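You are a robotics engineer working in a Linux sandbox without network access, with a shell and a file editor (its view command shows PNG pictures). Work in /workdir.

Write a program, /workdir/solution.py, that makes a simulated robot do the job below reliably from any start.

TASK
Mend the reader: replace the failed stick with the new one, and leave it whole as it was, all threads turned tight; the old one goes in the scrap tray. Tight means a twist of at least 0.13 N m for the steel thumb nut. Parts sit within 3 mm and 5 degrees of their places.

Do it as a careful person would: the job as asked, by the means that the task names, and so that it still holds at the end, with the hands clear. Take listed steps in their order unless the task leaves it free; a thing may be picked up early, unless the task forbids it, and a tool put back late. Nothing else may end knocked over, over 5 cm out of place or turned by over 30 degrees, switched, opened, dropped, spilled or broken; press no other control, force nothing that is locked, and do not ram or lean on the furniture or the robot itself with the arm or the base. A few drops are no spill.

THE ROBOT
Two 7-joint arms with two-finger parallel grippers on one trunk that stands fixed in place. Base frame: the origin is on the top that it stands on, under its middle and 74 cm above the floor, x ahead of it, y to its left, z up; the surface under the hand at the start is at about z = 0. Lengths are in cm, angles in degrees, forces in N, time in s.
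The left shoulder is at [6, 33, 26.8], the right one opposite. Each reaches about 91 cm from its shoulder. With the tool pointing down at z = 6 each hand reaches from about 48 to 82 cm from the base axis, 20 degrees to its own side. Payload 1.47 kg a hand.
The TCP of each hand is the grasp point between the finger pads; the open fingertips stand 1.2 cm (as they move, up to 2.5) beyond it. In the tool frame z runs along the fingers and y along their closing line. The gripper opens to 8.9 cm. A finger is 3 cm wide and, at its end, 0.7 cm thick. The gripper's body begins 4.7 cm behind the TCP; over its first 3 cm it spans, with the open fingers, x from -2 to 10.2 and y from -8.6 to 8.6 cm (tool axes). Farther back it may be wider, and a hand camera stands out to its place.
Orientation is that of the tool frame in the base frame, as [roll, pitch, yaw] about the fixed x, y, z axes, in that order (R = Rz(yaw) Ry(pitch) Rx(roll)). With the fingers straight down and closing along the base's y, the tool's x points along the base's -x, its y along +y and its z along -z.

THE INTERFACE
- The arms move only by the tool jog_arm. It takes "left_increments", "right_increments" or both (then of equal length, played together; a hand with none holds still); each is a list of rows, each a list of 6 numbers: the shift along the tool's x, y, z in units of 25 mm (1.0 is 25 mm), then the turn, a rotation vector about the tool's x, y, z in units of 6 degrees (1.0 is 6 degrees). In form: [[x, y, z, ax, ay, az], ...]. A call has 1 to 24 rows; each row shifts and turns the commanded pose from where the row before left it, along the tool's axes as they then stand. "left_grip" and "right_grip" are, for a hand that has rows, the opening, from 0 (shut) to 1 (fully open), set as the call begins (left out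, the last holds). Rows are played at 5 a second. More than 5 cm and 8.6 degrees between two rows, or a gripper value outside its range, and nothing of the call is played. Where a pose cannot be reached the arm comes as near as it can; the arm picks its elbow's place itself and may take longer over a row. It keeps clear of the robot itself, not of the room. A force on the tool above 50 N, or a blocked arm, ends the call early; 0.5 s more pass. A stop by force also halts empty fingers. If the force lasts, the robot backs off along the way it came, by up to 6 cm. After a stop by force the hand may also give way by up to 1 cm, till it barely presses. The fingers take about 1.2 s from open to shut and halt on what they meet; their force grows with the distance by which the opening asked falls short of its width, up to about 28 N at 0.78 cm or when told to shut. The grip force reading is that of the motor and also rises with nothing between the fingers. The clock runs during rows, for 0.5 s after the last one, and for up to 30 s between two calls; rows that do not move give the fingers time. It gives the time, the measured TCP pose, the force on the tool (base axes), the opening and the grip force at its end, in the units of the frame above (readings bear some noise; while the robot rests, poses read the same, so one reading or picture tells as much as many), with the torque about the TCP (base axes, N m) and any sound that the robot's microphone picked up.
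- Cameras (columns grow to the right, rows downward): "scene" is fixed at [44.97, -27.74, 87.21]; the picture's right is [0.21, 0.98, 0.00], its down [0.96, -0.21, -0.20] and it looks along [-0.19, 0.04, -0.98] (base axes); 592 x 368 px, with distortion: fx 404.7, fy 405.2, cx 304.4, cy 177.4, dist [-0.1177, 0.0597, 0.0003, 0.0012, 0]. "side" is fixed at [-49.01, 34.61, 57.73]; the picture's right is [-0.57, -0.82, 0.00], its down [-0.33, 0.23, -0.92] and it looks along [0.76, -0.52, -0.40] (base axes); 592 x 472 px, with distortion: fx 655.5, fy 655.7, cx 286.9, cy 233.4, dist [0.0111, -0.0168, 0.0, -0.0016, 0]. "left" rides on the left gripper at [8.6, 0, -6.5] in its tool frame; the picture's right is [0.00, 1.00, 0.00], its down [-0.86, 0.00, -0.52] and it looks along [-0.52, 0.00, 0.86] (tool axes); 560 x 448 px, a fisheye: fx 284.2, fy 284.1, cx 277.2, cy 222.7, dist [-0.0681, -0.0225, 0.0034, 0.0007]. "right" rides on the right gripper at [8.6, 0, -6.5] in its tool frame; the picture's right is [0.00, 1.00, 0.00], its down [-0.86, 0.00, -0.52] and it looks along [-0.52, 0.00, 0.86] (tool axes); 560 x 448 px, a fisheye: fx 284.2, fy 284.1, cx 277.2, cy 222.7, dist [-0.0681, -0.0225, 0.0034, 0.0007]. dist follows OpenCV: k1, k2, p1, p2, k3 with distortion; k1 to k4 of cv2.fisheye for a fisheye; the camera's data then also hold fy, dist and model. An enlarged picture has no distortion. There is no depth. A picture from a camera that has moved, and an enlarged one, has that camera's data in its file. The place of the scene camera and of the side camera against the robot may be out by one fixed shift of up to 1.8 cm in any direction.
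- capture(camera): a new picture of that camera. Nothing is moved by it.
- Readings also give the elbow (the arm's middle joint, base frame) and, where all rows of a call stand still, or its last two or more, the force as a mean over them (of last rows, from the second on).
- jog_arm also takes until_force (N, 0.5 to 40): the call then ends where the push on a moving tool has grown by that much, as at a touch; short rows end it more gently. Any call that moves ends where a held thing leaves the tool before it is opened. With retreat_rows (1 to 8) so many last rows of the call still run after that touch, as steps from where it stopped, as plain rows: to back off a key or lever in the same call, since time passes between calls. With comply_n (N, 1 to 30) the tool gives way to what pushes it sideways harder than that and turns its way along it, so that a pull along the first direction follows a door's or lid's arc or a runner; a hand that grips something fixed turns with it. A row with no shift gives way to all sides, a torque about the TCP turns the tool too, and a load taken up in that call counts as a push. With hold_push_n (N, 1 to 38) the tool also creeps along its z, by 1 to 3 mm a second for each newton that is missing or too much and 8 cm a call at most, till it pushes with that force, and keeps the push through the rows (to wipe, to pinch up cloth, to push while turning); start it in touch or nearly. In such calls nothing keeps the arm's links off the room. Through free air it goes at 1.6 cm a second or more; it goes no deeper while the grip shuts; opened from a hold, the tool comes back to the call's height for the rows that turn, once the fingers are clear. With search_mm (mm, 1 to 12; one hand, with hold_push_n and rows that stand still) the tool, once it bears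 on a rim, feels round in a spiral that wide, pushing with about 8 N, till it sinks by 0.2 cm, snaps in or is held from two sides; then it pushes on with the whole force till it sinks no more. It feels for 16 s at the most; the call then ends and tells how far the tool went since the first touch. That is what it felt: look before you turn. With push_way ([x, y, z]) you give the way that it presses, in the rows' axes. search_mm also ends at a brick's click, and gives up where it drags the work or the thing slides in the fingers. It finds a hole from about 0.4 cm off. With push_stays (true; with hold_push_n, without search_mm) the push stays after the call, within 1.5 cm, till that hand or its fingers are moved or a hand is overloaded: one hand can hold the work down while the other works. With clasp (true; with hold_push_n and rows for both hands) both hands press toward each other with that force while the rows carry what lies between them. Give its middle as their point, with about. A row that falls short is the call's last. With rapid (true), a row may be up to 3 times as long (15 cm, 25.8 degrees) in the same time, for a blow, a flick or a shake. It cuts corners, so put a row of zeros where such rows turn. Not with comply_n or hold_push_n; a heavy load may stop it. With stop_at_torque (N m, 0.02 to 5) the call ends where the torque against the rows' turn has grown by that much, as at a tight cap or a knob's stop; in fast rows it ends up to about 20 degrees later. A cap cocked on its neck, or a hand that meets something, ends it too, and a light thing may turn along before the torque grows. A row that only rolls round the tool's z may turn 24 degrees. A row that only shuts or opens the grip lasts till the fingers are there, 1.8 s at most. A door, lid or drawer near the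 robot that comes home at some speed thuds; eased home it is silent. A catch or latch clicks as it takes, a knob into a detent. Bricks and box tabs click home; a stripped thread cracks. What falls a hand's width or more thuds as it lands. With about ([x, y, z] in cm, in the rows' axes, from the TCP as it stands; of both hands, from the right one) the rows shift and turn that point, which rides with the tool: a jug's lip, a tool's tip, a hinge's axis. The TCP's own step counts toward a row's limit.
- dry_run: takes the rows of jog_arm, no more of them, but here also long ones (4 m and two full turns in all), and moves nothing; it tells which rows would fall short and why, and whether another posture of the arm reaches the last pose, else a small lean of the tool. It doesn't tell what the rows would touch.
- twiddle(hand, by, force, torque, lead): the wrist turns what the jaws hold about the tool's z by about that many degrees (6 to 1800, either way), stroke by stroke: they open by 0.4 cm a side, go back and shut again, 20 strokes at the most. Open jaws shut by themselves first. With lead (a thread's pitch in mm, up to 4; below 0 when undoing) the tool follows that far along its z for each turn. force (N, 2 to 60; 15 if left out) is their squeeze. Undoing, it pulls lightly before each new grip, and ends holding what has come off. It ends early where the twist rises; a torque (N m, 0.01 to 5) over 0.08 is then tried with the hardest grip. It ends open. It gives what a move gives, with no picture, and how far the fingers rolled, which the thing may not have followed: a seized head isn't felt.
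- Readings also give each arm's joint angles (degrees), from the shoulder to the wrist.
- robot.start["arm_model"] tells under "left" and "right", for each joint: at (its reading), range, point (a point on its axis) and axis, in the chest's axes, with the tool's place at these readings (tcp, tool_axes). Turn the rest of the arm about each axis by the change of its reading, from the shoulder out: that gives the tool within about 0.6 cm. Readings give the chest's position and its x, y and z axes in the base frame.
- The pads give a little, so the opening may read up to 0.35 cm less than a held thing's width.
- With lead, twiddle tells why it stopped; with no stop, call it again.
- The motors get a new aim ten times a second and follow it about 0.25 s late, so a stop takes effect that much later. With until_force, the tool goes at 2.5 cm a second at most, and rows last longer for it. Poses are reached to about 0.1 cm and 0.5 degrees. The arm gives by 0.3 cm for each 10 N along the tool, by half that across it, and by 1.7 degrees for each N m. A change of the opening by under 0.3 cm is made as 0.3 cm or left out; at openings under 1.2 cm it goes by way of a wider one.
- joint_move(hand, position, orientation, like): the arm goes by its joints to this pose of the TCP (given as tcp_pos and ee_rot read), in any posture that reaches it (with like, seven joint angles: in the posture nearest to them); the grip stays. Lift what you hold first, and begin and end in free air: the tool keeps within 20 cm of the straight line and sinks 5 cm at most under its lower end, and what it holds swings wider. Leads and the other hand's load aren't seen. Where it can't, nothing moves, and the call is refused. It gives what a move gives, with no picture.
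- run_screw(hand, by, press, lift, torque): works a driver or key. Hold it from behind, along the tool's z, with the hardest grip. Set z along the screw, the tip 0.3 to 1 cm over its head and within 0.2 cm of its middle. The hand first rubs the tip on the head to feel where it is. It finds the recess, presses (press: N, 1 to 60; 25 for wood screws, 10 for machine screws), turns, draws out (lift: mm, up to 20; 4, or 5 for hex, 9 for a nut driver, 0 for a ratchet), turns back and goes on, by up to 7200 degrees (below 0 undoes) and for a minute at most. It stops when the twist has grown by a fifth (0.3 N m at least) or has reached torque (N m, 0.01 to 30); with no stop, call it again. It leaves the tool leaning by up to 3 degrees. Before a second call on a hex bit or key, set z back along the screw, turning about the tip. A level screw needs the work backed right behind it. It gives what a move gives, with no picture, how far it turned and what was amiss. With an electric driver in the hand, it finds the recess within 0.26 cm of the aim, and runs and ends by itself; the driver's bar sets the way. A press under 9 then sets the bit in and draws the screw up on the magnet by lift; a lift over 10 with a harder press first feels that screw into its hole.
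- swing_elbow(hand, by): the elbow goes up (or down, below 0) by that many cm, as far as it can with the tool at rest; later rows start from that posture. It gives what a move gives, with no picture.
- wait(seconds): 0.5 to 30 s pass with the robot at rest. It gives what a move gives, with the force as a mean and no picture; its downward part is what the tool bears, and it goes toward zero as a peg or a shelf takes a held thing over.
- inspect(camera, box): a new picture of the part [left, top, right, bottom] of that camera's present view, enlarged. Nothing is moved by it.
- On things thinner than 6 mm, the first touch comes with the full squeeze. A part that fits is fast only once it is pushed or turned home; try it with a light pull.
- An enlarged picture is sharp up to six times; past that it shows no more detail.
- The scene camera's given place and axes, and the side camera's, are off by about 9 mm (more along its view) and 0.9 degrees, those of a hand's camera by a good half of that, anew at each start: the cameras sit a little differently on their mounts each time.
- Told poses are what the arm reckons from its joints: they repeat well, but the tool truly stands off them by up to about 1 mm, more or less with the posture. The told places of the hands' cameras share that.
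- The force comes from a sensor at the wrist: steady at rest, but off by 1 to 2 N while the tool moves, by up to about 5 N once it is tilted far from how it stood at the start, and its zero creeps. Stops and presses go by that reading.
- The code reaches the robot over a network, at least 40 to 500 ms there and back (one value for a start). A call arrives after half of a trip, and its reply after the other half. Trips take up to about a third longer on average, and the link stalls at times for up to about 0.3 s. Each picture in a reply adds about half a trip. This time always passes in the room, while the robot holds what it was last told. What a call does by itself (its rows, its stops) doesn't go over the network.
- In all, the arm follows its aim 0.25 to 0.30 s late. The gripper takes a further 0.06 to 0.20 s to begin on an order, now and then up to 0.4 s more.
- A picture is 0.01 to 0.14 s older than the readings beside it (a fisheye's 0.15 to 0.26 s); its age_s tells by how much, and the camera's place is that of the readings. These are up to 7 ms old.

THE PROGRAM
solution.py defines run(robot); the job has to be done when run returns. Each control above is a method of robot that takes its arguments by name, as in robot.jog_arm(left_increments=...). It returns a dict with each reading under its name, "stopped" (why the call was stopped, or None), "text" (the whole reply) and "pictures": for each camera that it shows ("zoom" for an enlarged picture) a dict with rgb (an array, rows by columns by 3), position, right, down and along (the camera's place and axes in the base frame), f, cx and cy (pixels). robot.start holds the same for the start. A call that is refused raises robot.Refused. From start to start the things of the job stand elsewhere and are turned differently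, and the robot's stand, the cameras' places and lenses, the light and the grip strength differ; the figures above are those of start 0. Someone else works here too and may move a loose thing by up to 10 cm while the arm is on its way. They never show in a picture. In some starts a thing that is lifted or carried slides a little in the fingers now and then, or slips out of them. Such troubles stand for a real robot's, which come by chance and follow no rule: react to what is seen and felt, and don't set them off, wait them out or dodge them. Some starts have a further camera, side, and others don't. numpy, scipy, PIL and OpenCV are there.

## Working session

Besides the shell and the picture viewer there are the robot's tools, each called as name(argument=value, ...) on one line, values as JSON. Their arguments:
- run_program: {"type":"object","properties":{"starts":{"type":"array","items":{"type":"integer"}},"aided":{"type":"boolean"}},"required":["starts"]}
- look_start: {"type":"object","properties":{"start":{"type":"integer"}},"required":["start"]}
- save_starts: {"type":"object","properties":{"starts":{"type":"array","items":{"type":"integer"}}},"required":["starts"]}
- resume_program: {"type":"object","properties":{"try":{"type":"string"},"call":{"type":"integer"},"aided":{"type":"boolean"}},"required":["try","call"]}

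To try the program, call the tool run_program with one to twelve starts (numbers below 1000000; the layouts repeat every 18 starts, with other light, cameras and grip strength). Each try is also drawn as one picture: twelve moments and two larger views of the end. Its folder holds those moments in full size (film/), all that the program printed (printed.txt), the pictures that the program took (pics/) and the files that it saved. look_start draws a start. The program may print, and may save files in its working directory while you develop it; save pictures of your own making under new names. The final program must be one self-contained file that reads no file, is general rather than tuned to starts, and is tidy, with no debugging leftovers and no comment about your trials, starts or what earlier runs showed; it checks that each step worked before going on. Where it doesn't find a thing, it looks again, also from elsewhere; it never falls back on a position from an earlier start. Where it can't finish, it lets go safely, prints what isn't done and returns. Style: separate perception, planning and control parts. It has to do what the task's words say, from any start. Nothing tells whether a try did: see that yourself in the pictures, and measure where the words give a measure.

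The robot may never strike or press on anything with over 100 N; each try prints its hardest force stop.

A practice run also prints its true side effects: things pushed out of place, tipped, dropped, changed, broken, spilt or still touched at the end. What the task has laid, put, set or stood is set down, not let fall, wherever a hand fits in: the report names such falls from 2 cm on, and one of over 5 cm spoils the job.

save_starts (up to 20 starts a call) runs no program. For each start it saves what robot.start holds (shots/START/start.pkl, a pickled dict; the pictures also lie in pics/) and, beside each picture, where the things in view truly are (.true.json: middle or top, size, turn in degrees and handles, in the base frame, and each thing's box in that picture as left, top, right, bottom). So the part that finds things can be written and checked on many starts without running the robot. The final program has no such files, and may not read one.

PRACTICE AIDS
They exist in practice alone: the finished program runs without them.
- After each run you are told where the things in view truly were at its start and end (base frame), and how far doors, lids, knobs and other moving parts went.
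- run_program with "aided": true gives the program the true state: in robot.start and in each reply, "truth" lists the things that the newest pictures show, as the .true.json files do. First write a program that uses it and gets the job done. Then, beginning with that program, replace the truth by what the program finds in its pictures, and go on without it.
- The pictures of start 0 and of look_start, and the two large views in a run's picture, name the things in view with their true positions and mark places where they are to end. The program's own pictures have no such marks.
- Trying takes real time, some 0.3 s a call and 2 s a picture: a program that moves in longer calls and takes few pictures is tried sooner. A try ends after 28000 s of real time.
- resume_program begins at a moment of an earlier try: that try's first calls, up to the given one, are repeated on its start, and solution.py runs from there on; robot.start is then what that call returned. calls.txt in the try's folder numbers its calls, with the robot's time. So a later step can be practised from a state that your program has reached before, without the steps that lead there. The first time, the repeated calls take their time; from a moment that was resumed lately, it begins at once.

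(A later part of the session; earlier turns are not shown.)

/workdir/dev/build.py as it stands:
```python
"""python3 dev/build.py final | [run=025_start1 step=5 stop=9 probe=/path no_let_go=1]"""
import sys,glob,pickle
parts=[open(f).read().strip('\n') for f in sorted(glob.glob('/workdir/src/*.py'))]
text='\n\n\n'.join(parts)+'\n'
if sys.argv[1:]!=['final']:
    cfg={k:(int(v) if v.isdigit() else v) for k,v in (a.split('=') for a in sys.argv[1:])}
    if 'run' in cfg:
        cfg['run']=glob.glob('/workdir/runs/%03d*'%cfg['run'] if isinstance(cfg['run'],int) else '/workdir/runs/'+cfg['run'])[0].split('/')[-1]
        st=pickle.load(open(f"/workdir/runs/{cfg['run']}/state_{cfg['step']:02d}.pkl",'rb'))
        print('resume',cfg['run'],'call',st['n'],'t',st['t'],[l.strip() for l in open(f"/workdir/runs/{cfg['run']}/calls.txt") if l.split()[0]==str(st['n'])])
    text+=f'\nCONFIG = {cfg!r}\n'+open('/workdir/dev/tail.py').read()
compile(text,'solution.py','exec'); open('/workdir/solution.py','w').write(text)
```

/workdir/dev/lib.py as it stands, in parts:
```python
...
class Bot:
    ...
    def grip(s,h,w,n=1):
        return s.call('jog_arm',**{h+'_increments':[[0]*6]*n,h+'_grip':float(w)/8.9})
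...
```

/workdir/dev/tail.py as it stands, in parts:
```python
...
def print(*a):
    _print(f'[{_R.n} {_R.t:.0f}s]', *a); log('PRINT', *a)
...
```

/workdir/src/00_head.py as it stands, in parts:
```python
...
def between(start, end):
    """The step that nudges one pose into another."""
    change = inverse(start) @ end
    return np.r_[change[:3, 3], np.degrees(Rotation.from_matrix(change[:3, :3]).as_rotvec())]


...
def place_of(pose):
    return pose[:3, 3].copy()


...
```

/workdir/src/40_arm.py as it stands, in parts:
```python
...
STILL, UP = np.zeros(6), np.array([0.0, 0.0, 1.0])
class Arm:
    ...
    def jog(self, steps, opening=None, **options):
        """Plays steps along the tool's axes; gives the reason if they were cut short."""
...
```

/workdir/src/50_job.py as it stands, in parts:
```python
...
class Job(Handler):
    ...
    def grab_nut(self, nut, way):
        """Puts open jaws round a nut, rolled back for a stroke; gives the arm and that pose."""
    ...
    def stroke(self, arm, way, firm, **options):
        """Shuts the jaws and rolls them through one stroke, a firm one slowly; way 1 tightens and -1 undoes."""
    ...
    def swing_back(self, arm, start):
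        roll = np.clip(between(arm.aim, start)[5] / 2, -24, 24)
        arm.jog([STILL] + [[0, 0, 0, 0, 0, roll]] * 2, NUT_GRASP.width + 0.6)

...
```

```bash
cd /workdir && cat src/10_parts.py
```

```text
# ======================================================================================
# Part models.  Each part's frame lies under its middle, x along it; the reader's x
# points to the socket.
# ======================================================================================

STUD_X, STUD_TOP, PLATE_TOP = 8.0, 3.9, 1.2
NUTS = ("first nut", "second nut")
SEATS = {"old stick": shift(0.6, 0, 1.4), "new stick": shift(0.6, 0, 1.4), "plug": shift(-4.2, 0, 1.62),
         "heat sink": shift(z=2.2), "hood": shift(z=2.6),
         "first nut": shift(-STUD_X, 0, 2.9), "second nut": shift(STUD_X, 0, 2.9)}
THREAD_LENGTH = 0.5     # a nut that has run off its thread rests this much above its seat
PLUG_PROUD = 0.16       # a plug that has not snapped in stands this much above its seat
STICK_TRAVEL = 0.57     # a stick lifts out this far behind its seat
NUT_HEIGHT, STICK_HEIGHT, PLUG_HEIGHT, PIN_LENGTH, TRAY_FLOOR = 1.1, 0.8, 1.225, 0.8, 0.4


class Shape:
    """What the cameras can see of a part: edges, round rods, solids and coloured spots.

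    face: the height of the face by which it is best known from above.
    repeat: the turn after which it looks the same, 0 for a round part.
    echoes: shifts along x that bring some of its edges onto others.
    telltales: the colours without which it is something else.
    """

    def __init__(self, face, repeat, spacing=0.2, echoes=(), telltales=()):
        self.face, self.repeat, self.spacing, self.echoes, self.telltales = face, repeat, spacing, echoes, telltales
        self.points, self.tangents, self.weights = np.zeros((0, 3)), np.zeros((0, 3)), np.zeros(0)
        self.rods, self.blocks, self.solids, self.spots = [], [], [], {}

    @property
    def radius(self):
        return np.linalg.norm(self.points[:, :2], axis=1).max()

    def _add(self, points, tangents, weight):
        self.points = np.vstack([self.points, points])
        self.tangents = np.vstack([self.tangents, tangents])
        self.weights = np.r_[self.weights, np.full(len(points), weight)]

    def line(self, start, end, weight=1.0, trim=0.1):
        start, end = np.array(start, float), np.array(end, float)
        length, way = np.linalg.norm(end - start), unit(end - start)
        count = max(2, round((length - 2 * trim) / self.spacing))
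        steps = trim + (np.arange(count) + 0.5) / count * (length - 2 * trim)
        self._add(start + steps[:, None] * way, np.tile(way, (count, 1)), weight)

    def loop(self, outline, z, weight=1.0, trim=0.1, sides=None):
        for side in range(len(outline)) if sides is None else sides:
            self.line([*outline[side], z], [*outline[(side + 1) % len(outline)], z], weight, trim)

    def circle(self, x, y, z, radius, weight=1.0):
        ring = polygon(0, 0, 1, max(16, round(2 * np.pi * radius / self.spacing)), 4)
        self._add(np.c_[[x, y] + radius * ring, np.full(len(ring), z)],
                  np.c_[-ring[:, 1], ring[:, 0], np.zeros(len(ring))], weight)

    def rod(self, x, y, radius, bottom, top, weight=1.0):
        self.rods.append((np.array([x, y]), radius, bottom, top, weight))
        self.block(polygon(x, y, radius - 0.005), bottom, top)

    def block(self, outline, bottom, top):
        self.blocks.append((outline, bottom, top))
        self.solids.append(Solid.prism(outline, bottom, top))

    def slab(self, outline, bottom, top, trim=0.1):
        self.loop(outline, top, trim=trim)
        self.block(outline, bottom, top)

    def add_spots(self, colour, spots):
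        self.spots[colour] = np.vstack([self.spots.get(colour, np.zeros((0, 3))), spots])

    def paint(self, colour, xs, ys, z):
        self.add_spots(colour, list(itertools.product(xs, ys, [z])))

    def paint_round(self, colour, radius, z):
        self.add_spots(colour, np.c_[polygon(0, 0, radius + 0.02, 8), np.full(8, z)])

    def corners(self):
        return np.vstack([np.c_[outline, np.full(len(outline), z)]
                          for outline, bottom, top in self.blocks for z in (bottom, top)])

    def edges_for(self, eye):
        """All edge points with their tangents and weights; a rod's sides depend on the eye."""
        points, tangents, weights = [self.points], [self.tangents], [self.weights]
        for middle, radius, bottom, top, weight in self.rods:
            toward = eye[:2] - middle
            if weight and np.linalg.norm(toward) > 4 * radius:
                heights = np.linspace(bottom + 0.1, top - 0.1, 8)
                for side in (-1, 1):
                    angle = np.arctan2(toward[1], toward[0]) + side * np.arccos(radius / np.linalg.norm(toward))
                    foot = middle + radius * np.array([np.cos(angle), np.sin(angle)])
                    points.append(np.c_[np.tile(foot, (8, 1)), heights])
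                    tangents.append(np.tile([0.0, 0.0, 1.0], (8, 1)))
                    weights.append(np.full(8, weight))
        return np.vstack(points), np.vstack(tangents), np.concatenate(weights)

    def add(self, other, pose):
        """Takes in another shape that stands upright at this pose."""
        rotation, (x, y, z) = pose[:2, :2].T, place_of(pose)
        self.points = np.vstack([self.points, carry(pose, other.points)])
        self.tangents = np.vstack([self.tangents, other.tangents @ pose[:3, :3].T])
        self.weights = np.r_[self.weights, other.weights]
        self.rods += [(middle @ rotation + [x, y], radius, bottom + z, top + z, weight)
                      for middle, radius, bottom, top, weight in other.rods]
        for outline, bottom, top in other.blocks:
            self.block(outline @ rotation + [x, y], bottom + z, top + z)
        for colour, spots in other.spots.items():
            self.add_spots(colour, carry(pose, spots))
        if other.radius > self.radius / 2 and other.face + z > self.face:
            self.face, self.repeat = other.face + z, min(self.repeat, other.repeat)


def base_shape():
    shape = Shape(PLATE_TOP, 360)
    shape.slab(rectangle(-9.4, 9.4, 3.3), 0, PLATE_TOP - 0.01)
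    shape.loop(rectangle(-3.4, 6.6, 2.4), PLATE_TOP)
    shape.slab(rectangle(4.0, 4.8, 1.3), PLATE_TOP, 1.92)
    shape.paint("blue", np.linspace(-2.5, 6, 6), (-1.9, 1.9), PLATE_TOP)
    shape.paint("grey", np.linspace(-8.5, 8.5, 6), (-2.85, 2.85), PLATE_TOP)
    for x in (-STUD_X, STUD_X):
        shape.slab(polygon(x, 0, 0.6, 6, 30), PLATE_TOP, 2.2, trim=0.05)
        shape.rod(x, 0, 0.25, 2.2, STUD_TOP - 0.15)
        shape.block(polygon(x, 0, 0.17), STUD_TOP - 0.15, STUD_TOP)
    return shape


def sink_shape():
    shape = Shape(0.4, 180)
    shape.slab(rectangle(-9, 9, 2.2), 0, 0.4, trim=0.25)
    shape.loop(rectangle(-9, 9, 2.2), 0, 0.3, trim=0.25)
    shape.loop(rectangle(-3.1, 3.1, 2.15), 1.7, 0.5, sides=(0, 2))
    shape.block(rectangle(-3.1, 3.1, 2.15), 0.4, 1.7)
    for side in (-1, 1):
        shape.circle(side * STUD_X, 0, 0.4, 0.295)
        shape.circle(side * 4.2, 0, 0.4, 0.85)
    shape.paint("grey", (-7, -6, 6, 7), (-1.5, 1.5), 0.4)
    return shape


def hood_shape():
    shape = Shape(2.4, 180)
    shape.slab(rectangle(-5.55, 5.55, 2.4), 0, 2.4, trim=0.2)
    shape.loop(rectangle(-2, 2, 2), 2.4)
    shape.slab(rectangle(-9, 9, 1.4), 0, 0.3, trim=0.2)
    shape.loop(rectangle(-9, 9, 1.4), 0, 0.3, trim=0.2)
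    for side in (-1, 1):
        shape.circle(side * STUD_X, 0, 0.3, 0.295)
    shape.paint("blue", (-4.8, -3.8, -2.8, 2.8, 3.8, 4.8), (-1.6, 0, 1.6), 2.4)
    shape.paint("blue", (-6.9, -6.3, 6.3, 6.9), (-0.9, 0.9), 0.3)
    shape.paint("dark", (-1.3, 0, 1.3), (-1.3, 0, 1.3), 2.4)
    return shape


def nut_shape():
    shape = Shape(NUT_HEIGHT, 0, spacing=0.1)
    shape.circle(0, 0, NUT_HEIGHT, 1.02, 0.5)
    shape.circle(0, 0, NUT_HEIGHT, 0.28)
    shape.block(polygon(0, 0, 1.0), 0, NUT_HEIGHT)
    shape.paint("grey", (-0.5, 0.5), (-0.5, 0.5), NUT_HEIGHT)
    return shape


def plug_shape():
    shape = Shape(PLUG_HEIGHT, 0, spacing=0.1)
    for z, radius, weight in ((PLUG_HEIGHT, 0.68, 0.5), (1.135, 0.74, 0.5), (0, 0.74, 0.5), (-PIN_LENGTH, 0.14, 0.3)):
        shape.circle(0, 0, z, radius, weight)
    shape.block(polygon(0, 0, 0.67), 1.135, PLUG_HEIGHT - 0.01)
    shape.rod(0, 0, 0.74, 0, 1.13)
    shape.rod(0, 0, 0.25, -0.55, 0, 0.5)
    shape.block(polygon(0, 0, 0.13), -PIN_LENGTH, -0.55)
    shape.paint("yellow", (-0.3, 0, 0.3), (-0.3, 0, 0.3), PLUG_HEIGHT)
    return shape


def fallen_nut_shape():
    shape = Shape(NUT_HEIGHT, 0, spacing=0.1)
    shape.rod(0, 0, 1.06, 0.08, NUT_HEIGHT - 0.08)
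    shape.block(polygon(0, 0, 0.95), 0, NUT_HEIGHT)
    for z, paint in ((0, -0.04), (NUT_HEIGHT, NUT_HEIGHT)):
        shape.circle(0, 0, z, 1.02, 0.5)
        shape.circle(0, 0, z, 0.28)
        shape.paint("grey", (-0.5, 0.5), (-0.5, 0.5), paint)
    return shape


def fallen_plug_shape():
    shape = plug_shape()
    for radius, z in ((0.75, 0.3), (0.75, 0.9), (0.25, -0.5)):
        shape.paint_round("yellow", radius, z)
    return shape


def stick_shape(label):
    echoes = [0.4 * k for k in range(-4, 5) if k]
    shape = Shape(STICK_HEIGHT, 360, spacing=0.15, echoes=echoes, telltales=(label, "copper"))
    shape.slab(rectangle(-3.4, 3.4, 1.1), 0, STICK_HEIGHT - 0.01)
    shape.loop(rectangle(-3.0, 3.0, 0.95), STICK_HEIGHT - 0.01)
    shape.loop(rectangle(-4.38, -3.4, 1.1), 0.22, 2.2, sides=(0, 2, 3))      # only the ends show which way it lies
    shape.loop(rectangle(3.4, 3.82, 1.0), 0.22, 2.2, sides=(0, 1, 2))
    shape.block(rectangle(-4.38, -3.4, 1.1), 0.1, 0.22)
    shape.block(rectangle(3.4, 3.82, 1.0), 0.1, 0.22)
    shape.paint(label, (-2.75, 2.75), (-0.6, 0, 0.6), STICK_HEIGHT)
    shape.paint("copper", (-3.2, 3.2), (-0.6, 0, 0.6), STICK_HEIGHT)
    shape.paint("green", (-4.2, -3.9), (-0.7, 0, 0.7), 0.22)
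    return shape


def tray_shape():
    shape = Shape(2.2, 180, spacing=0.3)
    shape.loop(rectangle(-6.5, 6.5, 3.75), 2.2, trim=1.0)
    shape.block(rectangle(-6.3, 6.3, 3.55), 0, TRAY_FLOOR)
    for side in (-1, 1):
        shape.block(rectangle(-6.4, 6.4, 0.15) + [0, side * 3.5], 0, 2.1)
        shape.block(rectangle(-0.15, 0.15, 3.6) + [side * 6.25, 0], 0, 2.1)
    shape.paint("red", np.linspace(-5.5, 5.5, 6), (-2.8, 2.8), 2.2)
    shape.paint("red", (-5.5, 5.5), (-1, 1), 2.2)
    return shape


SHAPES = {"reader": base_shape(), "heat sink": sink_shape(), "hood": hood_shape(), "plug": plug_shape(),
          "first nut": nut_shape(), "second nut": nut_shape(), "tray": tray_shape(),
          "old stick": stick_shape("red"), "new stick": stick_shape("green")}


def aslant(name, lean):
    """A round part that leans by this angle about its y, with a rim on the table."""
    radius, height = (0.75, PLUG_HEIGHT) if name == "plug" else (1.06, NUT_HEIGHT)
    sine, cosine = np.abs([np.sin(np.radians(lean)), np.cos(np.radians(lean))])
    return shift(z=radius * sine + height / 2 * cosine) @ turn(y=lean) @ shift(z=-height / 2)


UPRIGHT = np.eye(4)
FALLEN_SHAPES = {**SHAPES, "plug": fallen_plug_shape(), **dict.fromkeys(NUTS, fallen_nut_shape())}
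RESTS = {**dict.fromkeys(SHAPES, [UPRIGHT]),        # the ways in which a part may lie after a fall
         **{nut: [UPRIGHT, aslant(nut, -90)] for nut in NUTS},
         "plug": [UPRIGHT, aslant("plug", -90), aslant("plug", 180)]}


def finger_reach(opening):
    """How far the fingertips stand beyond the TCP."""
    return np.sqrt(5.5 ** 2 - (opening / 2 - 0.9) ** 2) - 3.0


def hand_boxes(opening):
    """The hand as boxes (x, y, z) in the tool frame: four for the fingers, four for their links and base, the rest."""
    tip, half = finger_reach(opening), opening / 2
    knuckle = 5.3 + 0.38 * opening
    boxes = [((-width, width), sorted((side * half, side * (half + thickness))), span)
             for width, thickness, span in ((1.6, 0.75, (tip - 4.7, tip)), (0.9, 1.6, (tip - 4.7, tip - 1.15)),
                                            (1.8, 2.2, (-5.0, tip - 3.8))) for side in (-1, 1)]
    return boxes + [((-1.8, 1.8), (-knuckle, knuckle), (-8.5, -4.0)),
                    ((-2.9, 2.9), (-5.2, 5.2), (-8.5, -4.7)),
                    ((-3.8, 3.8), (-5.3, 5.3), (-18.5, -8.5)),
                    ((-5.7, -3.4), (-2.2, 2.2), (-12.7, -8.5)),
                    ((3.8, 8.0), (-0.6, 0.6), (-14.0, -8.5)),
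                    ((7.4, 11.2), (-1.8, 1.8), (-10.5, -6.8)),
                    ((-3.9, 3.9), (-3.9, 3.9), (-29.5, -18.5))]


def hand_solids(tool, opening):
    return [Solid.box(*box).moved(tool) for box in hand_boxes(opening)]


def box_edges(box, spacing):
    """Points along a box's edges."""
    axes = [np.linspace(low, high, int((high - low) / spacing) + 2) for low, high in box]
    grid = np.array(list(itertools.product(*axes)))
    return grid[sum(np.isin(grid[:, k], box[k]) * 1 for k in range(3)) >= 2]


def finger_points(opening):
    return np.vstack([box_edges(box, 0.35) for box in hand_boxes(opening)[:4]])


def hand_points(opening):
    return np.vstack([box_edges(box, 1.2) for box in hand_boxes(opening)])
```

```bash
cd /workdir && cat > dev/p_stiff.py <<'EOF'
def go(job, robot):
    arm, start = job.grab_nut('second nut', -1)
    def yaw():
        robot.capture(camera=arm.name)
        t = min([t for t in robot.truth if t['name'] == 'steel thumb nut'], key=lambda t: np.linalg.norm(np.array(t['centre']) - place_of(arm.pose)))
        r = [(t['name'][:6], t['yaw'], t['centre'], t['tilt']) for t in robot.truth if t['name'] in ('reader base', 'fan hood')]
        return t['yaw'], t['centre'], r
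    def show(tag): print(tag, 'roll %.1f' % between(start, arm.pose)[5], 'F', arm.force, 'T', arm.torque, 'w', arm.opening, 'nut', yaw(), arm.heard or '')
    show('begin')
    for k in range(3):
        job.stroke(arm, -1, firm=True); show('firm')
        job.swing_back(arm, start)
        s = job.stroke(arm, -1, firm=True, stop_at_torque=0.17); show(f'test {bool(s)}')
        job.swing_back(arm, start)
    arm.grip(1.1); show('grip')
    for k in range(11):
        arm.jog([[0, 0, 0, 0, 0, -4]] + [STILL] * 3); show('slow')
    job.swing_back(arm, start)
    for k in range(6):
        job.stroke(arm, -1, firm=False); show('soft'); job.swing_back(arm, start)
    s = job.stroke(arm, -1, firm=True, stop_at_torque=0.17); show(f'test {bool(s)}')
    raise SystemExit
go(job, robot)
EOF
python3 dev/build.py probe=/workdir/dev/p_stiff.py probe_step=2 && ls runs/056_start212 | head -40; awk '/===== 2 /{f=1} f' runs/056_start249/log.txt | grep -v "ROUTE\|APPROACH\|CHOOSE" | head -18 | cut -c1-230
```

```text
calls.txt
film.png
floor.png
log.txt
o_0008.jpg
o_0014.jpg
o_0032.jpg
o_0047.jpg
o_0049.jpg
o_0051.jpg
o_0057.jpg
o_0165.jpg
o_0171.jpg
o_0178.jpg
o_0181.jpg
o_0208.jpg
o_0235.jpg
printed.txt
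solution.py
start.pkl
state_00.pkl
state_01.pkl
state_02.pkl
v_0008.pkl
v_0014.pkl
v_0032.pkl
v_0047.pkl
v_0049.pkl
v_0051.pkl
v_0057.pkl
v_0165.pkl
v_0171.pkl
v_0178.pkl
v_0181.pkl
v_0208.pkl
v_0235.pkl
 196  366.6 ===== 2 take the second nut off
 197  367.7   jog_a r 1 [0. 0. 0. 0. 0. 0.] grip=3.2 -> [23.82, -26.4, 7.36] [179.9, 0.8, -73.6] F [0.0, 0.1, 0.4] T [0.01, 0.01, -0.02] w 3.2   
 198  371.9   jog_a r 14 [ -0.96 -10.96 -26.63   0.1    0.8   -0.02] -> [34.27, -22.56, 33.94] [179.7, 0.2, -73.6] F [-0.1, -0.1, 0.2] T [0.02, -0.02, -0.01] w 3.2 q [117 -32 -66 106 152 -88 -50]  
 199  376.7   joint r 1 [0. 0. 0. 0. 0. 0.] -> [35.61, -28.46, 33.96] [-179.9, -0.2, 46.7] F [-0.3, 0.2, 0.1] T [-0.03, -0.04, -0.01] w 3.2 q [ 75 -53 -40 127 -31  97  -2]  
 200  380.3   jog_a r 14 [-3.64 -2.75 23.7   0.03  0.15  0.01] -> [31.08, -29.06, 10.33] [-179.9, -0.1, 46.6] F [0.0, 0.2, 0.1] T [-0.01, 0.0, -0.01] w 3.2 q [ 65 -60 -62 164 -55  68   4]  
 200  380.3 TRAVEL True cpu 0.8
 201  380.3 RATE reader right 0.98 [ 25.61 -34.92   0.02] yaw 46.6 moved [-0.08  0.05  0.02  0.05  0.02 -0.02] 
 201  380.3 LOCATE True cpu 0.1
 202  382.4   jog_a r 6 [-0.05 -0.01  2.15 -0.06 -0.19 23.5 ] force=6 -> [31.09, -29.14, 8.17] [-180.0, 0.1, 23.1] F [-0.1, 0.0, 0.2] T [0.0, 0.0, 0.0] w 3.2   
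 203  384.7   jog_a r 8 [ 0.01 -0.01  2.41  0.01  0.02 -0.01] force=5 -> [31.12, -29.09, 5.78] [-180.0, 0.1, 23.1] F [0.0, 0.2, 0.1] T [-0.01, 0.01, -0.02] w 3.2   
 203  384.7 COME_DOWN True cpu 0.0
 204  388.6   jog_a r 13 [  0.   0.   0.   0.   0. -47.] grip=1.1 -> [31.08, -29.12, 5.79] [-179.8, -0.1, 69.9] F [-0.5, 0.1, 0.3] T [-0.08, -0.1, -0.17] w 2.21   
 205  390.0   jog_a r 3 [ 0.    0.    0.    0.    0.   46.92] grip=2.7 -> [31.09, -29.07, 5.78] [-180.0, 0.1, 23.1] F [0.0, 0.1, 0.3] T [-0.02, 0.0, -0.02] w 2.69   
 206  391.7   jog_a r 13 [  0.   0.   0.   0.   0. -47.] torque=0.17 grip=1.1 -> [31.09, -29.06, 5.78] [179.9, 0.1, 26.2] F [0.4, 0.4, 0.1] T [-0.07, -0.07, 0.14] w 2.12   STOP stopped in row 4 (right hand): the torque grew by the
 207  393.4   jog_a r 3 [0.   0.   0.   0.   0.   3.05] grip=2.7 -> [31.08, -29.07, 5.76] [179.9, 0.1, 22.6] F [0.0, 0.2, 0.2] T [-0.01, 0.01, 0.0] w 2.65   
 208  397.1   jog_a r 13 [  0.   0.   0.   0.   0. -47.] grip=1.1 -> [31.07, -29.1, 5.74] [-179.9, 0.1, 69.4] F [-1.3, -0.2, 1.0] T [0.0, -0.13, -0.13] w 2.21   
 209  398.7   jog_a r 3 [ 0.    0.    0.    0.    0.   46.66] grip=2.7 -> [31.09, -29.06, 5.81] [179.9, 0.2, 23.0] F [-0.1, -0.1, 0.2] T [0.02, -0.02, -0.01] w 2.69   
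 210  400.4   jog_a r 13 [  0.   0.   0.   0.   0. -47.] torque=0.17 grip=1.1 -> [31.09, -29.06, 5.81] [179.9, 0.1, 25.7] F [0.0, -0.2, 0.1] T [0.0, -0.06, 0.1] w 2.12   STOP stopped in row 4 (right hand): the torque grew by the a
```

run_program(starts=[212,249], aided=true)

```text
start 212: the program ran to its end; ended at 413 s after 247 calls; force stops 0; side effects: nvme nut0 is still touched; picture: runs/057_start212/film.png
truly, at the start (base frame, cm): reader base middle [30.4, 2.1, 2.0], turned -106.0 degrees; heat sink middle [30.4, 2.1, 3.1], turned -106.0 degrees; fan hood middle [30.4, 2.1, 3.8], turned -106.0 degrees; new stick middle [20.7, -17.0, 0.4], turned 33.0 degrees; steel thumb nut middle [32.7, 9.8, 3.5], turned -106.0 degrees; steel thumb nut middle [28.2, -5.5, 3.5], turned -106.0 degrees; scrap tray top [30.0, -23.3, 0.4], turned -90.0 degrees; reader leaflet middle [59.1, -7.6, 13.3], turned -85.0 degrees; scrap tray middle [30.0, -23.3, 1.1], turned -90.0 degrees; side panel middle [38.5, 26.7, 5.8], turned -90.0 degrees; side panel middle [42.1, 26.7, 5.8], turned -90.0 degrees; red thumb nut middle [28.5, 18.2, 0.6], turned -90.0 degrees; side panel holder middle [40.0, 26.7, 0.8], turned -90.0 degrees; red thumb nut middle [28.5, 23.7, 0.6], turned -90.0 degrees; backup cell middle [19.5, 19.2, 2.5], turned -90.0 degrees; case fan middle [20.5, 25.7, 2.9], turned -90.0 degrees
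truly, at the end (base frame, cm): reader base middle [30.4, 2.1, 2.0], turned -107.0 degrees; heat sink middle [30.4, 2.1, 3.1], turned -107.0 degrees; fan hood middle [30.4, 2.1, 3.8], turned -107.0 degrees; new stick middle [20.7, -17.0, 0.4], turned 33.0 degrees; steel thumb nut middle [32.7, 9.8, 3.6], turned -180.0 degrees; steel thumb nut middle [16.4, -7.3, 0.6], turned -14.0 degrees; scrap tray top [30.0, -23.3, 0.4], turned -90.0 degrees; red thumb nut middle [28.5, 18.2, 0.6], turned -90.0 degrees; red thumb nut middle [28.5, 23.7, 0.6], turned -90.0 degrees; backup cell middle [19.5, 19.2, 2.5], turned -90.0 degrees; side panel middle [38.5, 26.7, 5.8], turned -90.0 degrees; side panel holder middle [40.0, 26.7, 0.8], turned -90.0 degrees; side panel middle [42.1, 26.7, 5.8], turned -90.0 degrees; case fan middle [20.5, 25.7, 2.9], turned -90.0 degrees; red thumb nut middle [28.5, 29.2, 0.6], turned -90.0 degrees; dust filter middle [20.5, 29.1, 4.0], turned -90.0 degrees
 
[216 378s] slow roll -24.2 F [ 0.2 -0.1  0.5] T [ 0.02  0.01 -0.03] w 2.21 nut (-168.0, [32.7, 9.8, 3.5], [('reader', -107.0, [30.4, 2.1, 2.0], 0), ('fan ho', -107.0, [30.4, 2.1, 3.8], 0)]) 
[218 379s] slow roll -28.2 F [ 0.1 -0.1  0.3] T [ 0.03  0.02 -0.01] w 2.21 nut (-164.0, [32.7, 9.8, 3.5], [('reader', -107.0, [30.4, 2.1, 2.0], 0), ('fan ho', -107.0, [30.4, 2.1, 3.8], 0)]) 
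[220 381s] slow roll -32.2 F [ 0.6 -0.3  0.2] T [0.02 0.04 0.  ] w 2.21 nut (-160.0, [32.7, 9.8, 3.5], [('reader', -107.0, [30.4, 2.1, 2.0], 0), ('fan ho', -107.0, [30.4, 2.1, 3.8], 0)]) 
[222 382s] slow roll -36.1 F [-0.2  0.1  0.2] T [ 0.01 -0.03  0.  ] w 2.21 nut (-156.0, [32.7, 9.8, 3.5], [('reader', -107.0, [30.4, 2.1, 2.0], 0), ('fan ho', -107.0, [30.4, 2.1, 3.8], 0)]) 
[224 384s] slow roll -40.1 F [ 0.3 -0.3  0.2] T [ 0.05  0.05 -0.01] w 2.21 nut (-152.0, [32.7, 9.8, 3.5], [('reader', -107.0, [30.4, 2.1, 2.0], 0), ('fan ho', -107.0, [30.4, 2.1, 3.8], 0)]) 
[226 385s] slow roll -44.0 F [ 0.7 -0.4 -0.2] T [0.03 0.05 0.  ] w 2.21 nut (-148.0, [32.7, 9.8, 3.5], [('reader', -107.0, [30.4, 2.1, 2.0], 0), ('fan ho', -107.0, [30.4, 2.1, 3.8], 0)]) 
[229 389s] soft roll -47.4 F [ 0.3 -0.4  0.2] T [0.04 0.06 0.01] w 2.16 nut (-101.0, [32.7, 9.8, 3.5], [('reader', -107.0, [30.4, 2.1, 2.0], 0), ('fan ho', -107.0, [30.4, 2.1, 3.8], 0)]) 
[232 393s] soft roll -46.9 F [ 0.4 -0.5  0.1] T [0.03 0.   0.02] w 2.21 nut (-54.0, [32.7, 9.8, 3.6], [('reader', -107.0, [30.4, 2.1, 2.0], 0), ('fan ho', -107.0, [30.4, 2.1, 3.8], 0)]) 
[235 396s] soft roll -47.4 F [ 0.7 -0.3 -0.2] T [ 0.03  0.06 -0.03] w 2.11 nut (-7.0, [32.7, 9.8, 3.6], [('reader', -107.0, [30.4, 2.1, 2.0], 0), ('fan ho', -107.0, [30.4, 2.1, 3.8], 0)]) 
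[238 400s] soft roll -47.1 F [ 0.3 -0.5  0.3] T [0.02 0.02 0.01] w 2.21 nut (40.0, [32.7, 9.8, 3.6], [('reader', -107.0, [30.4, 2.1, 2.0], 0), ('fan ho', -107.0, [30.4, 2.1, 3.8], 0)]) 
[241 403s] soft roll -47.2 F [ 0.8 -1.   0. ] T [0.03 0.08 0.01] w 2.16 nut (87.0, [32.7, 9.8, 3.6], [('reader', -107.0, [30.4, 2.1, 2.0], 0), ('fan ho', -107.0, [30.4, 2.1, 3.8], 0)]) 
[244 407s] soft roll -47.1 F [ 0.3  0.1 -0.4] T [ 0.03  0.01 -0.01] w 2.21 nut (134.0, [32.7, 9.8, 3.6], [('reader', -107.0, [30.4, 2.1, 2.0], 0), ('fan ho', -107.0, [30.4, 2.1, 3.8], 0)]) 
[247 412s] test False roll -47.0 F [ 0.1 -0.7  0.5] T [0.06 0.05 0.01] w 2.16 nut (-180.0, [32.7, 9.8, 3.6], [('reader', -107.0, [30.4, 2.1, 2.0], 0), ('fan ho', -107.0, [30.4, 2.1, 3.8], 0)]) 
END calls 247 sim 412 real 666 cpu 24

start 249: the program ran to its end; ended at 472 s after 268 calls; force stops 0; side effects: nvme nut0 is still touched; picture: runs/057_start249/film.png
truly, at the start (base frame, cm): reader base middle [25.6, -34.8, 2.0], turned -134.0 degrees; heat sink middle [25.6, -34.8, 3.1], turned -134.0 degrees; fan hood middle [25.6, -34.8, 3.8], turned -134.0 degrees; new stick middle [33.8, -61.1, 0.4], turned 8.0 degrees; steel thumb nut middle [31.1, -29.0, 3.5], turned -134.0 degrees; steel thumb nut middle [20.1, -40.6, 3.5], turned -134.0 degrees; failed stick middle [25.4, -35.0, 1.8], turned -44.0 degrees; scrap tray top [17.9, -53.9, 0.4], turned 96.0 degrees; side panel middle [47.1, -8.3, 5.8], turned -90.0 degrees; side panel middle [43.5, -8.3, 5.8], turned -90.0 degrees; side panel holder middle [45.0, -8.3, 0.8], turned -90.0 degrees; red thumb nut middle [33.5, -0.3, 0.6], turned -90.0 degrees; red thumb nut middle [33.5, -5.8, 0.6], turned -90.0 degrees; controller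 card middle [25.5, 0.9, 4.3], turned -90.0 degrees; dust filter middle [25.5, -5.9, 4.0], turned -90.0 degrees; red thumb nut middle [33.5, -11.3, 0.6], turned -90.0 degrees
truly, at the end (base frame, cm): reader base middle [25.6, -34.8, 2.0], turned -134.0 degrees; heat sink middle [25.6, -34.8, 3.1], turned -134.0 degrees; fan hood middle [25.6, -34.8, 3.8], turned -134.0 degrees; new stick middle [33.8, -61.1, 0.4], turned 8.0 degrees; steel thumb nut middle [31.1, -29.0, 3.6], turned 157.0 degrees; steel thumb nut middle [25.2, -21.8, 0.6], turned -35.0 degrees; failed stick middle [25.4, -35.0, 1.8], turned -44.0 degrees; scrap tray top [17.9, -53.9, 0.4], turned 96.0 degrees; red thumb nut middle [33.5, -16.8, 0.6], turned -90.0 degrees; backup cell middle [24.5, -15.8, 2.5], turned -90.0 degrees; red thumb nut middle [33.5, -11.3, 0.6], turned -90.0 degrees; case fan middle [25.5, -9.3, 2.9], turned -90.0 degrees; dust filter middle [25.5, -5.9, 4.0], turned -90.0 degrees; red thumb nut middle [33.5, -5.8, 0.6], turned -90.0 degrees; side panel middle [43.5, -8.3, 5.8], turned -90.0 degrees; side panel holder middle [45.0, -8.3, 0.8], turned -90.0 degrees
0, [31.1, -29.0, 3.5], [('reader', -134.0, [25.6, -34.8, 2.0], 0), ('fan ho', -134.0, [25.6, -34.8, 3.8], 0)]) 
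[239 439s] slow roll -28.0 F [-0.2  0.1  0.3] T [-0.01 -0.04  0.01] w 2.21 nut (171.0, [31.1, -29.0, 3.5], [('reader', -134.0, [25.6, -34.8, 2.0], 0), ('fan ho', -134.0, [25.6, -34.8, 3.8], 0)]) 
[241 440s] slow roll -31.9 F [-0.1  0.2  0.3] T [-0.04 -0.01 -0.01] w 2.21 nut (175.0, [31.1, -29.0, 3.5], [('reader', -134.0, [25.6, -34.8, 2.0], 0), ('fan ho', -134.0, [25.6, -34.8, 3.8], 0)]) 
[243 442s] slow roll -36.2 F [-0.3  0.3  0.4] T [-0.05 -0.06  0.01] w 2.21 nut (179.0, [31.1, -29.0, 3.5], [('reader', -134.0, [25.6, -34.8, 2.0], 0), ('fan ho', -134.0, [25.6, -34.8, 3.8], 0)]) 
[245 443s] slow roll -40.0 F [ 0.  -0.1  0.1] T [ 0.03 -0.02  0.  ] w 2.21 nut (-177.0, [31.1, -29.0, 3.5], [('reader', -134.0, [25.6, -34.8, 2.0], 0), ('fan ho', -134.0, [25.6, -34.8, 3.8], 0)]) 
[247 445s] slow roll -44.0 F [0.1 0.3 0.1] T [ 0.01  0.06 -0.01] w 2.21 nut (-173.0, [31.1, -29.0, 3.5], [('reader', -134.0, [25.6, -34.8, 2.0], 0), ('fan ho', -134.0, [25.6, -34.8, 3.8], 0)]) 
[250 448s] soft roll -47.2 F [-0.2  0.1 -0.2] T [-0.05 -0.01  0.01] w 2.12 nut (-126.0, [31.1, -29.0, 3.5], [('reader', -134.0, [25.6, -34.8, 2.0], 0), ('fan ho', -134.0, [25.6, -34.8, 3.8], 0)]) 
[253 452s] soft roll -47.2 F [-0.5  0.1  0.6] T [-0.05 -0.06  0.01] w 2.21 nut (-79.0, [31.1, -29.0, 3.6], [('reader', -134.0, [25.6, -34.8, 2.0], 0), ('fan ho', -134.0, [25.6, -34.8, 3.8], 0)]) 
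[256 456s] soft roll -47.2 F [-0.5  0.4  0.8] T [-0.05 -0.03  0.  ] w 2.16 nut (-32.0, [31.1, -29.0, 3.6], [('reader', -134.0, [25.6, -34.8, 2.0], 0), ('fan ho', -134.0, [25.6, -34.8, 3.8], 0)]) 
[259 459s] soft roll -47.0 F [0.2 0.4 0.3] T [-0.04  0.01  0.01] w 2.21 nut (15.0, [31.1, -29.0, 3.6], [('reader', -134.0, [25.6, -34.8, 2.0], 0), ('fan ho', -134.0, [25.6, -34.8, 3.8], 0)]) 
[262 462s] soft roll -47.1 F [-0.2  0.3  0.2] T [-0.03 -0.01  0.  ] w 2.16 nut (63.0, [31.1, -29.0, 3.6], [('reader', -134.0, [25.6, -34.8, 2.0], 0), ('fan ho', -134.0, [25.6, -34.8, 3.8], 0)]) 
[265 466s] soft roll -46.9 F [-0.2  0.4  0.4] T [ 0.07  0.04 -0.01] w 2.16 nut (110.0, [31.1, -29.0, 3.6], [('reader', -134.0, [25.6, -34.8, 2.0], 0), ('fan ho', -134.0, [25.6, -34.8, 3.8], 0)]) 
[268 472s] test False roll -47.2 F [0.6 0.2 0.4] T [-0.03  0.04 -0.01] w 2.21 nut (157.0, [31.1, -29.0, 3.6], [('reader', -134.0, [25.6, -34.8, 2.0], 0), ('fan ho', -134.0, [25.6, -34.8, 3.8], 0)]) 
END calls 268 sim 472 real 723 cpu 32
```

```bash
cd /workdir; for s in 212 249; do echo "-- $s"; sed -e "s/, \[('reader.*//" runs/057_start$s/printed.txt | head -22 | cut -c1-150; done
```

```text
-- 212
== 0 [0 0s] find the reader, the new stick and the tray
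== 1 [52 105s] take the first nut off
== 2 [178 326s] take the second nut off
[184 335s] begin roll 0.1 F [ 0.  -0.2  0.4] T [ 0.02  0.   -0.01] w 3.19 nut (-106.0, [32.7, 9.8, 3.5]
[186 339s] firm roll -46.9 F [ 0.5 -0.6  0.2] T [ 0.01  0.05 -0.02] w 2.11 nut (-67.0, [32.7, 9.8, 3.5]
[189 344s] test False roll -46.9 F [-0.8 -1.7  2.8] T [ 0.01  0.03 -0.03] w 2.21 nut (-20.0, [32.7, 9.8, 3.5]
[192 350s] firm roll -47.1 F [ 0.1 -0.4  0. ] T [ 0.02  0.02 -0.01] w 2.16 nut (27.0, [32.7, 9.8, 3.5]
[195 355s] test False roll -47.3 F [ 0.1 -0.5  0.1] T [ 0.04  0.03 -0.02] w 2.16 nut (74.0, [32.7, 9.8, 3.5]
[198 360s] firm roll -47.2 F [-0.9 -1.   2.9] T [ 0.    0.03 -0.03] w 2.21 nut (121.0, [32.7, 9.8, 3.5]
[201 365s] test False roll -47.1 F [-0.3 -0.3  0.3] T [-0.01  0.    0.01] w 2.16 nut (168.0, [32.7, 9.8, 3.5]
[204 368s] grip roll -0.2 F [ 0.3 -0.1  0.7] T [ 0.05  0.03 -0.02] w 2.21 nut (168.0, [32.7, 9.8, 3.5]
[206 370s] slow roll -4.1 F [0.2 0.  0.2] T [0.02 0.02 0.  ] w 2.21 nut (172.0, [32.7, 9.8, 3.5]
[208 371s] slow roll -8.2 F [ 0.2 -0.2  0.3] T [0.04 0.03 0.  ] w 2.21 nut (176.0, [32.7, 9.8, 3.5]
[210 373s] slow roll -12.3 F [ 0.6 -0.4  0.5] T [ 0.03  0.05 -0.01] w 2.21 nut (-180.0, [32.7, 9.8, 3.5]
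[212 374s] slow roll -16.2 F [ 0.3 -0.2  0.2] T [0.05 0.03 0.01] w 2.21 nut (-176.0, [32.7, 9.8, 3.5]
[214 376s] slow roll -20.3 F [0.4 0.  0.4] T [-0.01  0.04  0.  ] w 2.21 nut (-172.0, [32.7, 9.8, 3.5]
[216 378s] slow roll -24.2 F [ 0.2 -0.1  0.5] T [ 0.02  0.01 -0.03] w 2.21 nut (-168.0, [32.7, 9.8, 3.5]
[218 379s] slow roll -28.2 F [ 0.1 -0.1  0.3] T [ 0.03  0.02 -0.01] w 2.21 nut (-164.0, [32.7, 9.8, 3.5]
[220 381s] slow roll -32.2 F [ 0.6 -0.3  0.2] T [0.02 0.04 0.  ] w 2.21 nut (-160.0, [32.7, 9.8, 3.5]
[222 382s] slow roll -36.1 F [-0.2  0.1  0.2] T [ 0.01 -0.03  0.  ] w 2.21 nut (-156.0, [32.7, 9.8, 3.5]
[224 384s] slow roll -40.1 F [ 0.3 -0.3  0.2] T [ 0.05  0.05 -0.01] w 2.21 nut (-152.0, [32.7, 9.8, 3.5]
[226 385s] slow roll -44.0 F [ 0.7 -0.4 -0.2] T [0.03 0.05 0.  ] w 2.21 nut (-148.0, [32.7, 9.8, 3.5]
-- 249
== 0 [0 0s] find the reader, the new stick and the tray
== 1 [67 131s] take the first nut off
== 2 [196 370s] take the second nut off
[205 392s] begin roll -0.2 F [-0.4  0.   0.2] T [ 0.02 -0.06 -0.01] w 3.15 nut (-134.0, [31.1, -29.0, 3.5]
[207 396s] firm roll -47.2 F [-1.5 -3.6  0.9] T [-0.02  0.02 -0.03] w 2.12 nut (-93.0, [31.1, -29.0, 3.5]
[210 402s] test False roll -47.0 F [-0.4 -0.1  0.1] T [ 0.04  0.02 -0.02] w 2.21 nut (-46.0, [31.1, -29.0, 3.5]
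[213 408s] firm roll -47.1 F [-0.2 -0.3  0.1] T [ 0.05  0.08 -0.03] w 2.16 nut (1.0, [31.1, -29.0, 3.5]
[216 413s] test False roll -47.0 F [0.5 0.  0.2] T [-0.07  0.03  0.01] w 2.16 nut (48.0, [31.1, -29.0, 3.5]
[219 419s] firm roll -47.2 F [-1.8 -3.2  0.8] T [-0.06 -0.04 -0.04] w 2.21 nut (95.0, [31.1, -29.0, 3.5]
[222 424s] test False roll -47.2 F [-1.  -0.9  1.1] T [-0.02 -0.03 -0.03] w 2.16 nut (143.0, [31.1, -29.0, 3.5]
[225 427s] grip roll 0.1 F [-0.2  0.5  0.3] T [ 0.   -0.04 -0.02] w 2.21 nut (143.0, [31.1, -29.0, 3.5]
[227 429s] slow roll -4.0 F [-0.2 -0.4  0.3] T [ 0.02 -0.02 -0.01] w 2.21 nut (147.0, [31.1, -29.0, 3.5]
[229 430s] slow roll -7.9 F [-0.4 -0.1  0.6] T [ 0.01 -0.05 -0.01] w 2.21 nut (151.0, [31.1, -29.0, 3.5]
[231 432s] slow roll -11.9 F [0.  0.4 0. ] T [-0.04 -0.04  0.  ] w 2.21 nut (155.0, [31.1, -29.0, 3.5]
[233 434s] slow roll -16.0 F [-0.4 -0.1  0.4] T [-0.02 -0.07  0.  ] w 2.21 nut (159.0, [31.1, -29.0, 3.5]
[235 435s] slow roll -20.3 F [-0.2 -0.1  0.3] T [-0.01 -0.02 -0.01] w 2.21 nut (163.0, [31.1, -29.0, 3.5]
[237 437s] slow roll -24.1 F [-0.2  0.   0.3] T [ 0.   -0.04 -0.01] w 2.21 nut (167.0, [31.1, -29.0, 3.5]
[239 439s] slow roll -28.0 F [-0.2  0.1  0.3] T [-0.01 -0.04  0.01] w 2.21 nut (171.0, [31.1, -29.0, 3.5]
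[241 440s] slow roll -31.9 F [-0.1  0.2  0.3] T [-0.04 -0.01 -0.01] w 2.21 nut (175.0, [31.1, -29.0, 3.5]
[243 442s] slow roll -36.2 F [-0.3  0.3  0.4] T [-0.05 -0.06  0.01] w 2.21 nut (179.0, [31.1, -29.0, 3.5]
[245 443s] slow roll -40.0 F [ 0.  -0.1  0.1] T [ 0.03 -0.02  0.  ] w 2.21 nut (-177.0, [31.1, -29.0, 3.5]
[247 445s] slow roll -44.0 F [0.1 0.3 0.1] T [ 0.01  0.06 -0.01] w 2.21 nut (-173.0, [31.1, -29.0, 3.5]
```

```bash
cd /workdir && diff -r src_v55 src_v56 | head -80; diff -r src_v54 src_v55 | head -80
```

```text
diff -r src_v55/00_head.py src_v56/00_head.py
1c1
< """Mends the M.2 stick reader: takes it apart, swaps the stick and builds it up again.
---
> """Mends the reader: takes it apart, swaps the stick and builds it up again.
diff -r src_v55/40_arm.py src_v56/40_arm.py
177,178c177,178
<     def bear(self, force):
<         """Leans on what it touches; true once the tool bears this force, or at a click."""
---
>     def bear(self, force, until_click=False):
>         """Leans on what it touches; true once the tool bears this force, or at a click that is awaited."""
182c182
<             if np.linalg.norm(surplus) < 2.5 or self.heard:
---
>             if np.linalg.norm(surplus) < 2.5 or (until_click and self.heard):
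diff -r src_v55/43_scout.py src_v56/43_scout.py
6c6
<     SURE, CLEAR = 0.52, 0.74    # the ratings from which a thing counts as seen, and as seen beyond doubt
---
>     FAINT, SURE, CLEAR = 0.33, 0.52, 0.74   # the ratings from which a thing is glimpsed, seen, and seen beyond doubt
106,107c106,109
<             here = Sighting(rating * (1.25 if near(name, before, pose, 0.6, 3) else 1), pose)   # it is likely there
<             if not self.note(name, itertools.chain([here], self.sightings(arm, name, place_of(before), 12))):
---
>             if rating > self.FAINT and near(name, before, pose, 0.6, 3):    # where it is likely, a glimpse will do
>                 rating = max(1.25 * rating, self.SURE)
>             elsewhere = self.sightings(arm, name, place_of(before), 12)
>             if not self.note(name, itertools.chain([Sighting(rating, pose)], elsewhere)):
diff -r src_v55/50_job.py src_v56/50_job.py
225c225
<     def press_down(arm, tool, force):
---
>     def press_down(arm, tool, force, until_click=False):
231c231,245
<         return arm.is_at(tool, 0.4) and arm.bear(force)
---
>         return arm.is_at(tool, 0.4) and arm.bear(force, until_click)
> 
>     def draw_plug(self, arm, limit):
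>         """Pulls at the gripped plug until it is free, for a click may also be the stick's, and lifts it out."""
>         tool = arm.pose
>         for _ in range(3):
>             if not arm.urge(UP, limit, 1.2):
>                 break
>             if arm.push[2] > -3.5:
>                 arm.feel(raised(tool, 1.6), 8, 0.2)
>                 break
>         is_out = arm.push[2] > -3.5 and abs(arm.opening - GRASPS["plug"].width) < 0.25
>         arm.ease()
>         if is_out:
>             self.attach(arm, "plug", tool)
241,247c255
<                 tool = worker.pose
<                 if worker.urge(UP, 0.6 * force + 5, 1.2):
<                     worker.feel(raised(tool, 1.6), 8, 0.2)
<                 is_out = worker.push[2] > -3.5 and abs(worker.opening - grasp.width) < 0.25
<                 worker.ease()
<                 if is_out:
<                     self.attach(worker, "plug", tool)
---
>                 self.draw_plug(worker, 0.6 * force + 5)
248a257
>             is_lost = worker.opening < grasp.width - 0.25
251a261,262
>             if is_lost:
>                 self.confirm(worker, "plug")
272c283
<                 self.press_down(arm, self.world.pose("reader") @ poses[index], 39 * UP)
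---
>                 self.press_down(arm, self.world.pose("reader") @ poses[index], 39 * UP, until_click=True)
diff -r src_v54/50_job.py src_v55/50_job.py
160c160,161
<             if stops == 2:
---
>             if stops == 2:      # a stop swings the hand back a little, so a short roll forward comes last
>                 arm.jog([[0, 0, 0, 0, 0, min(6, 2 * self.SWING - between(start, arm.aim)[5])], STILL])
```

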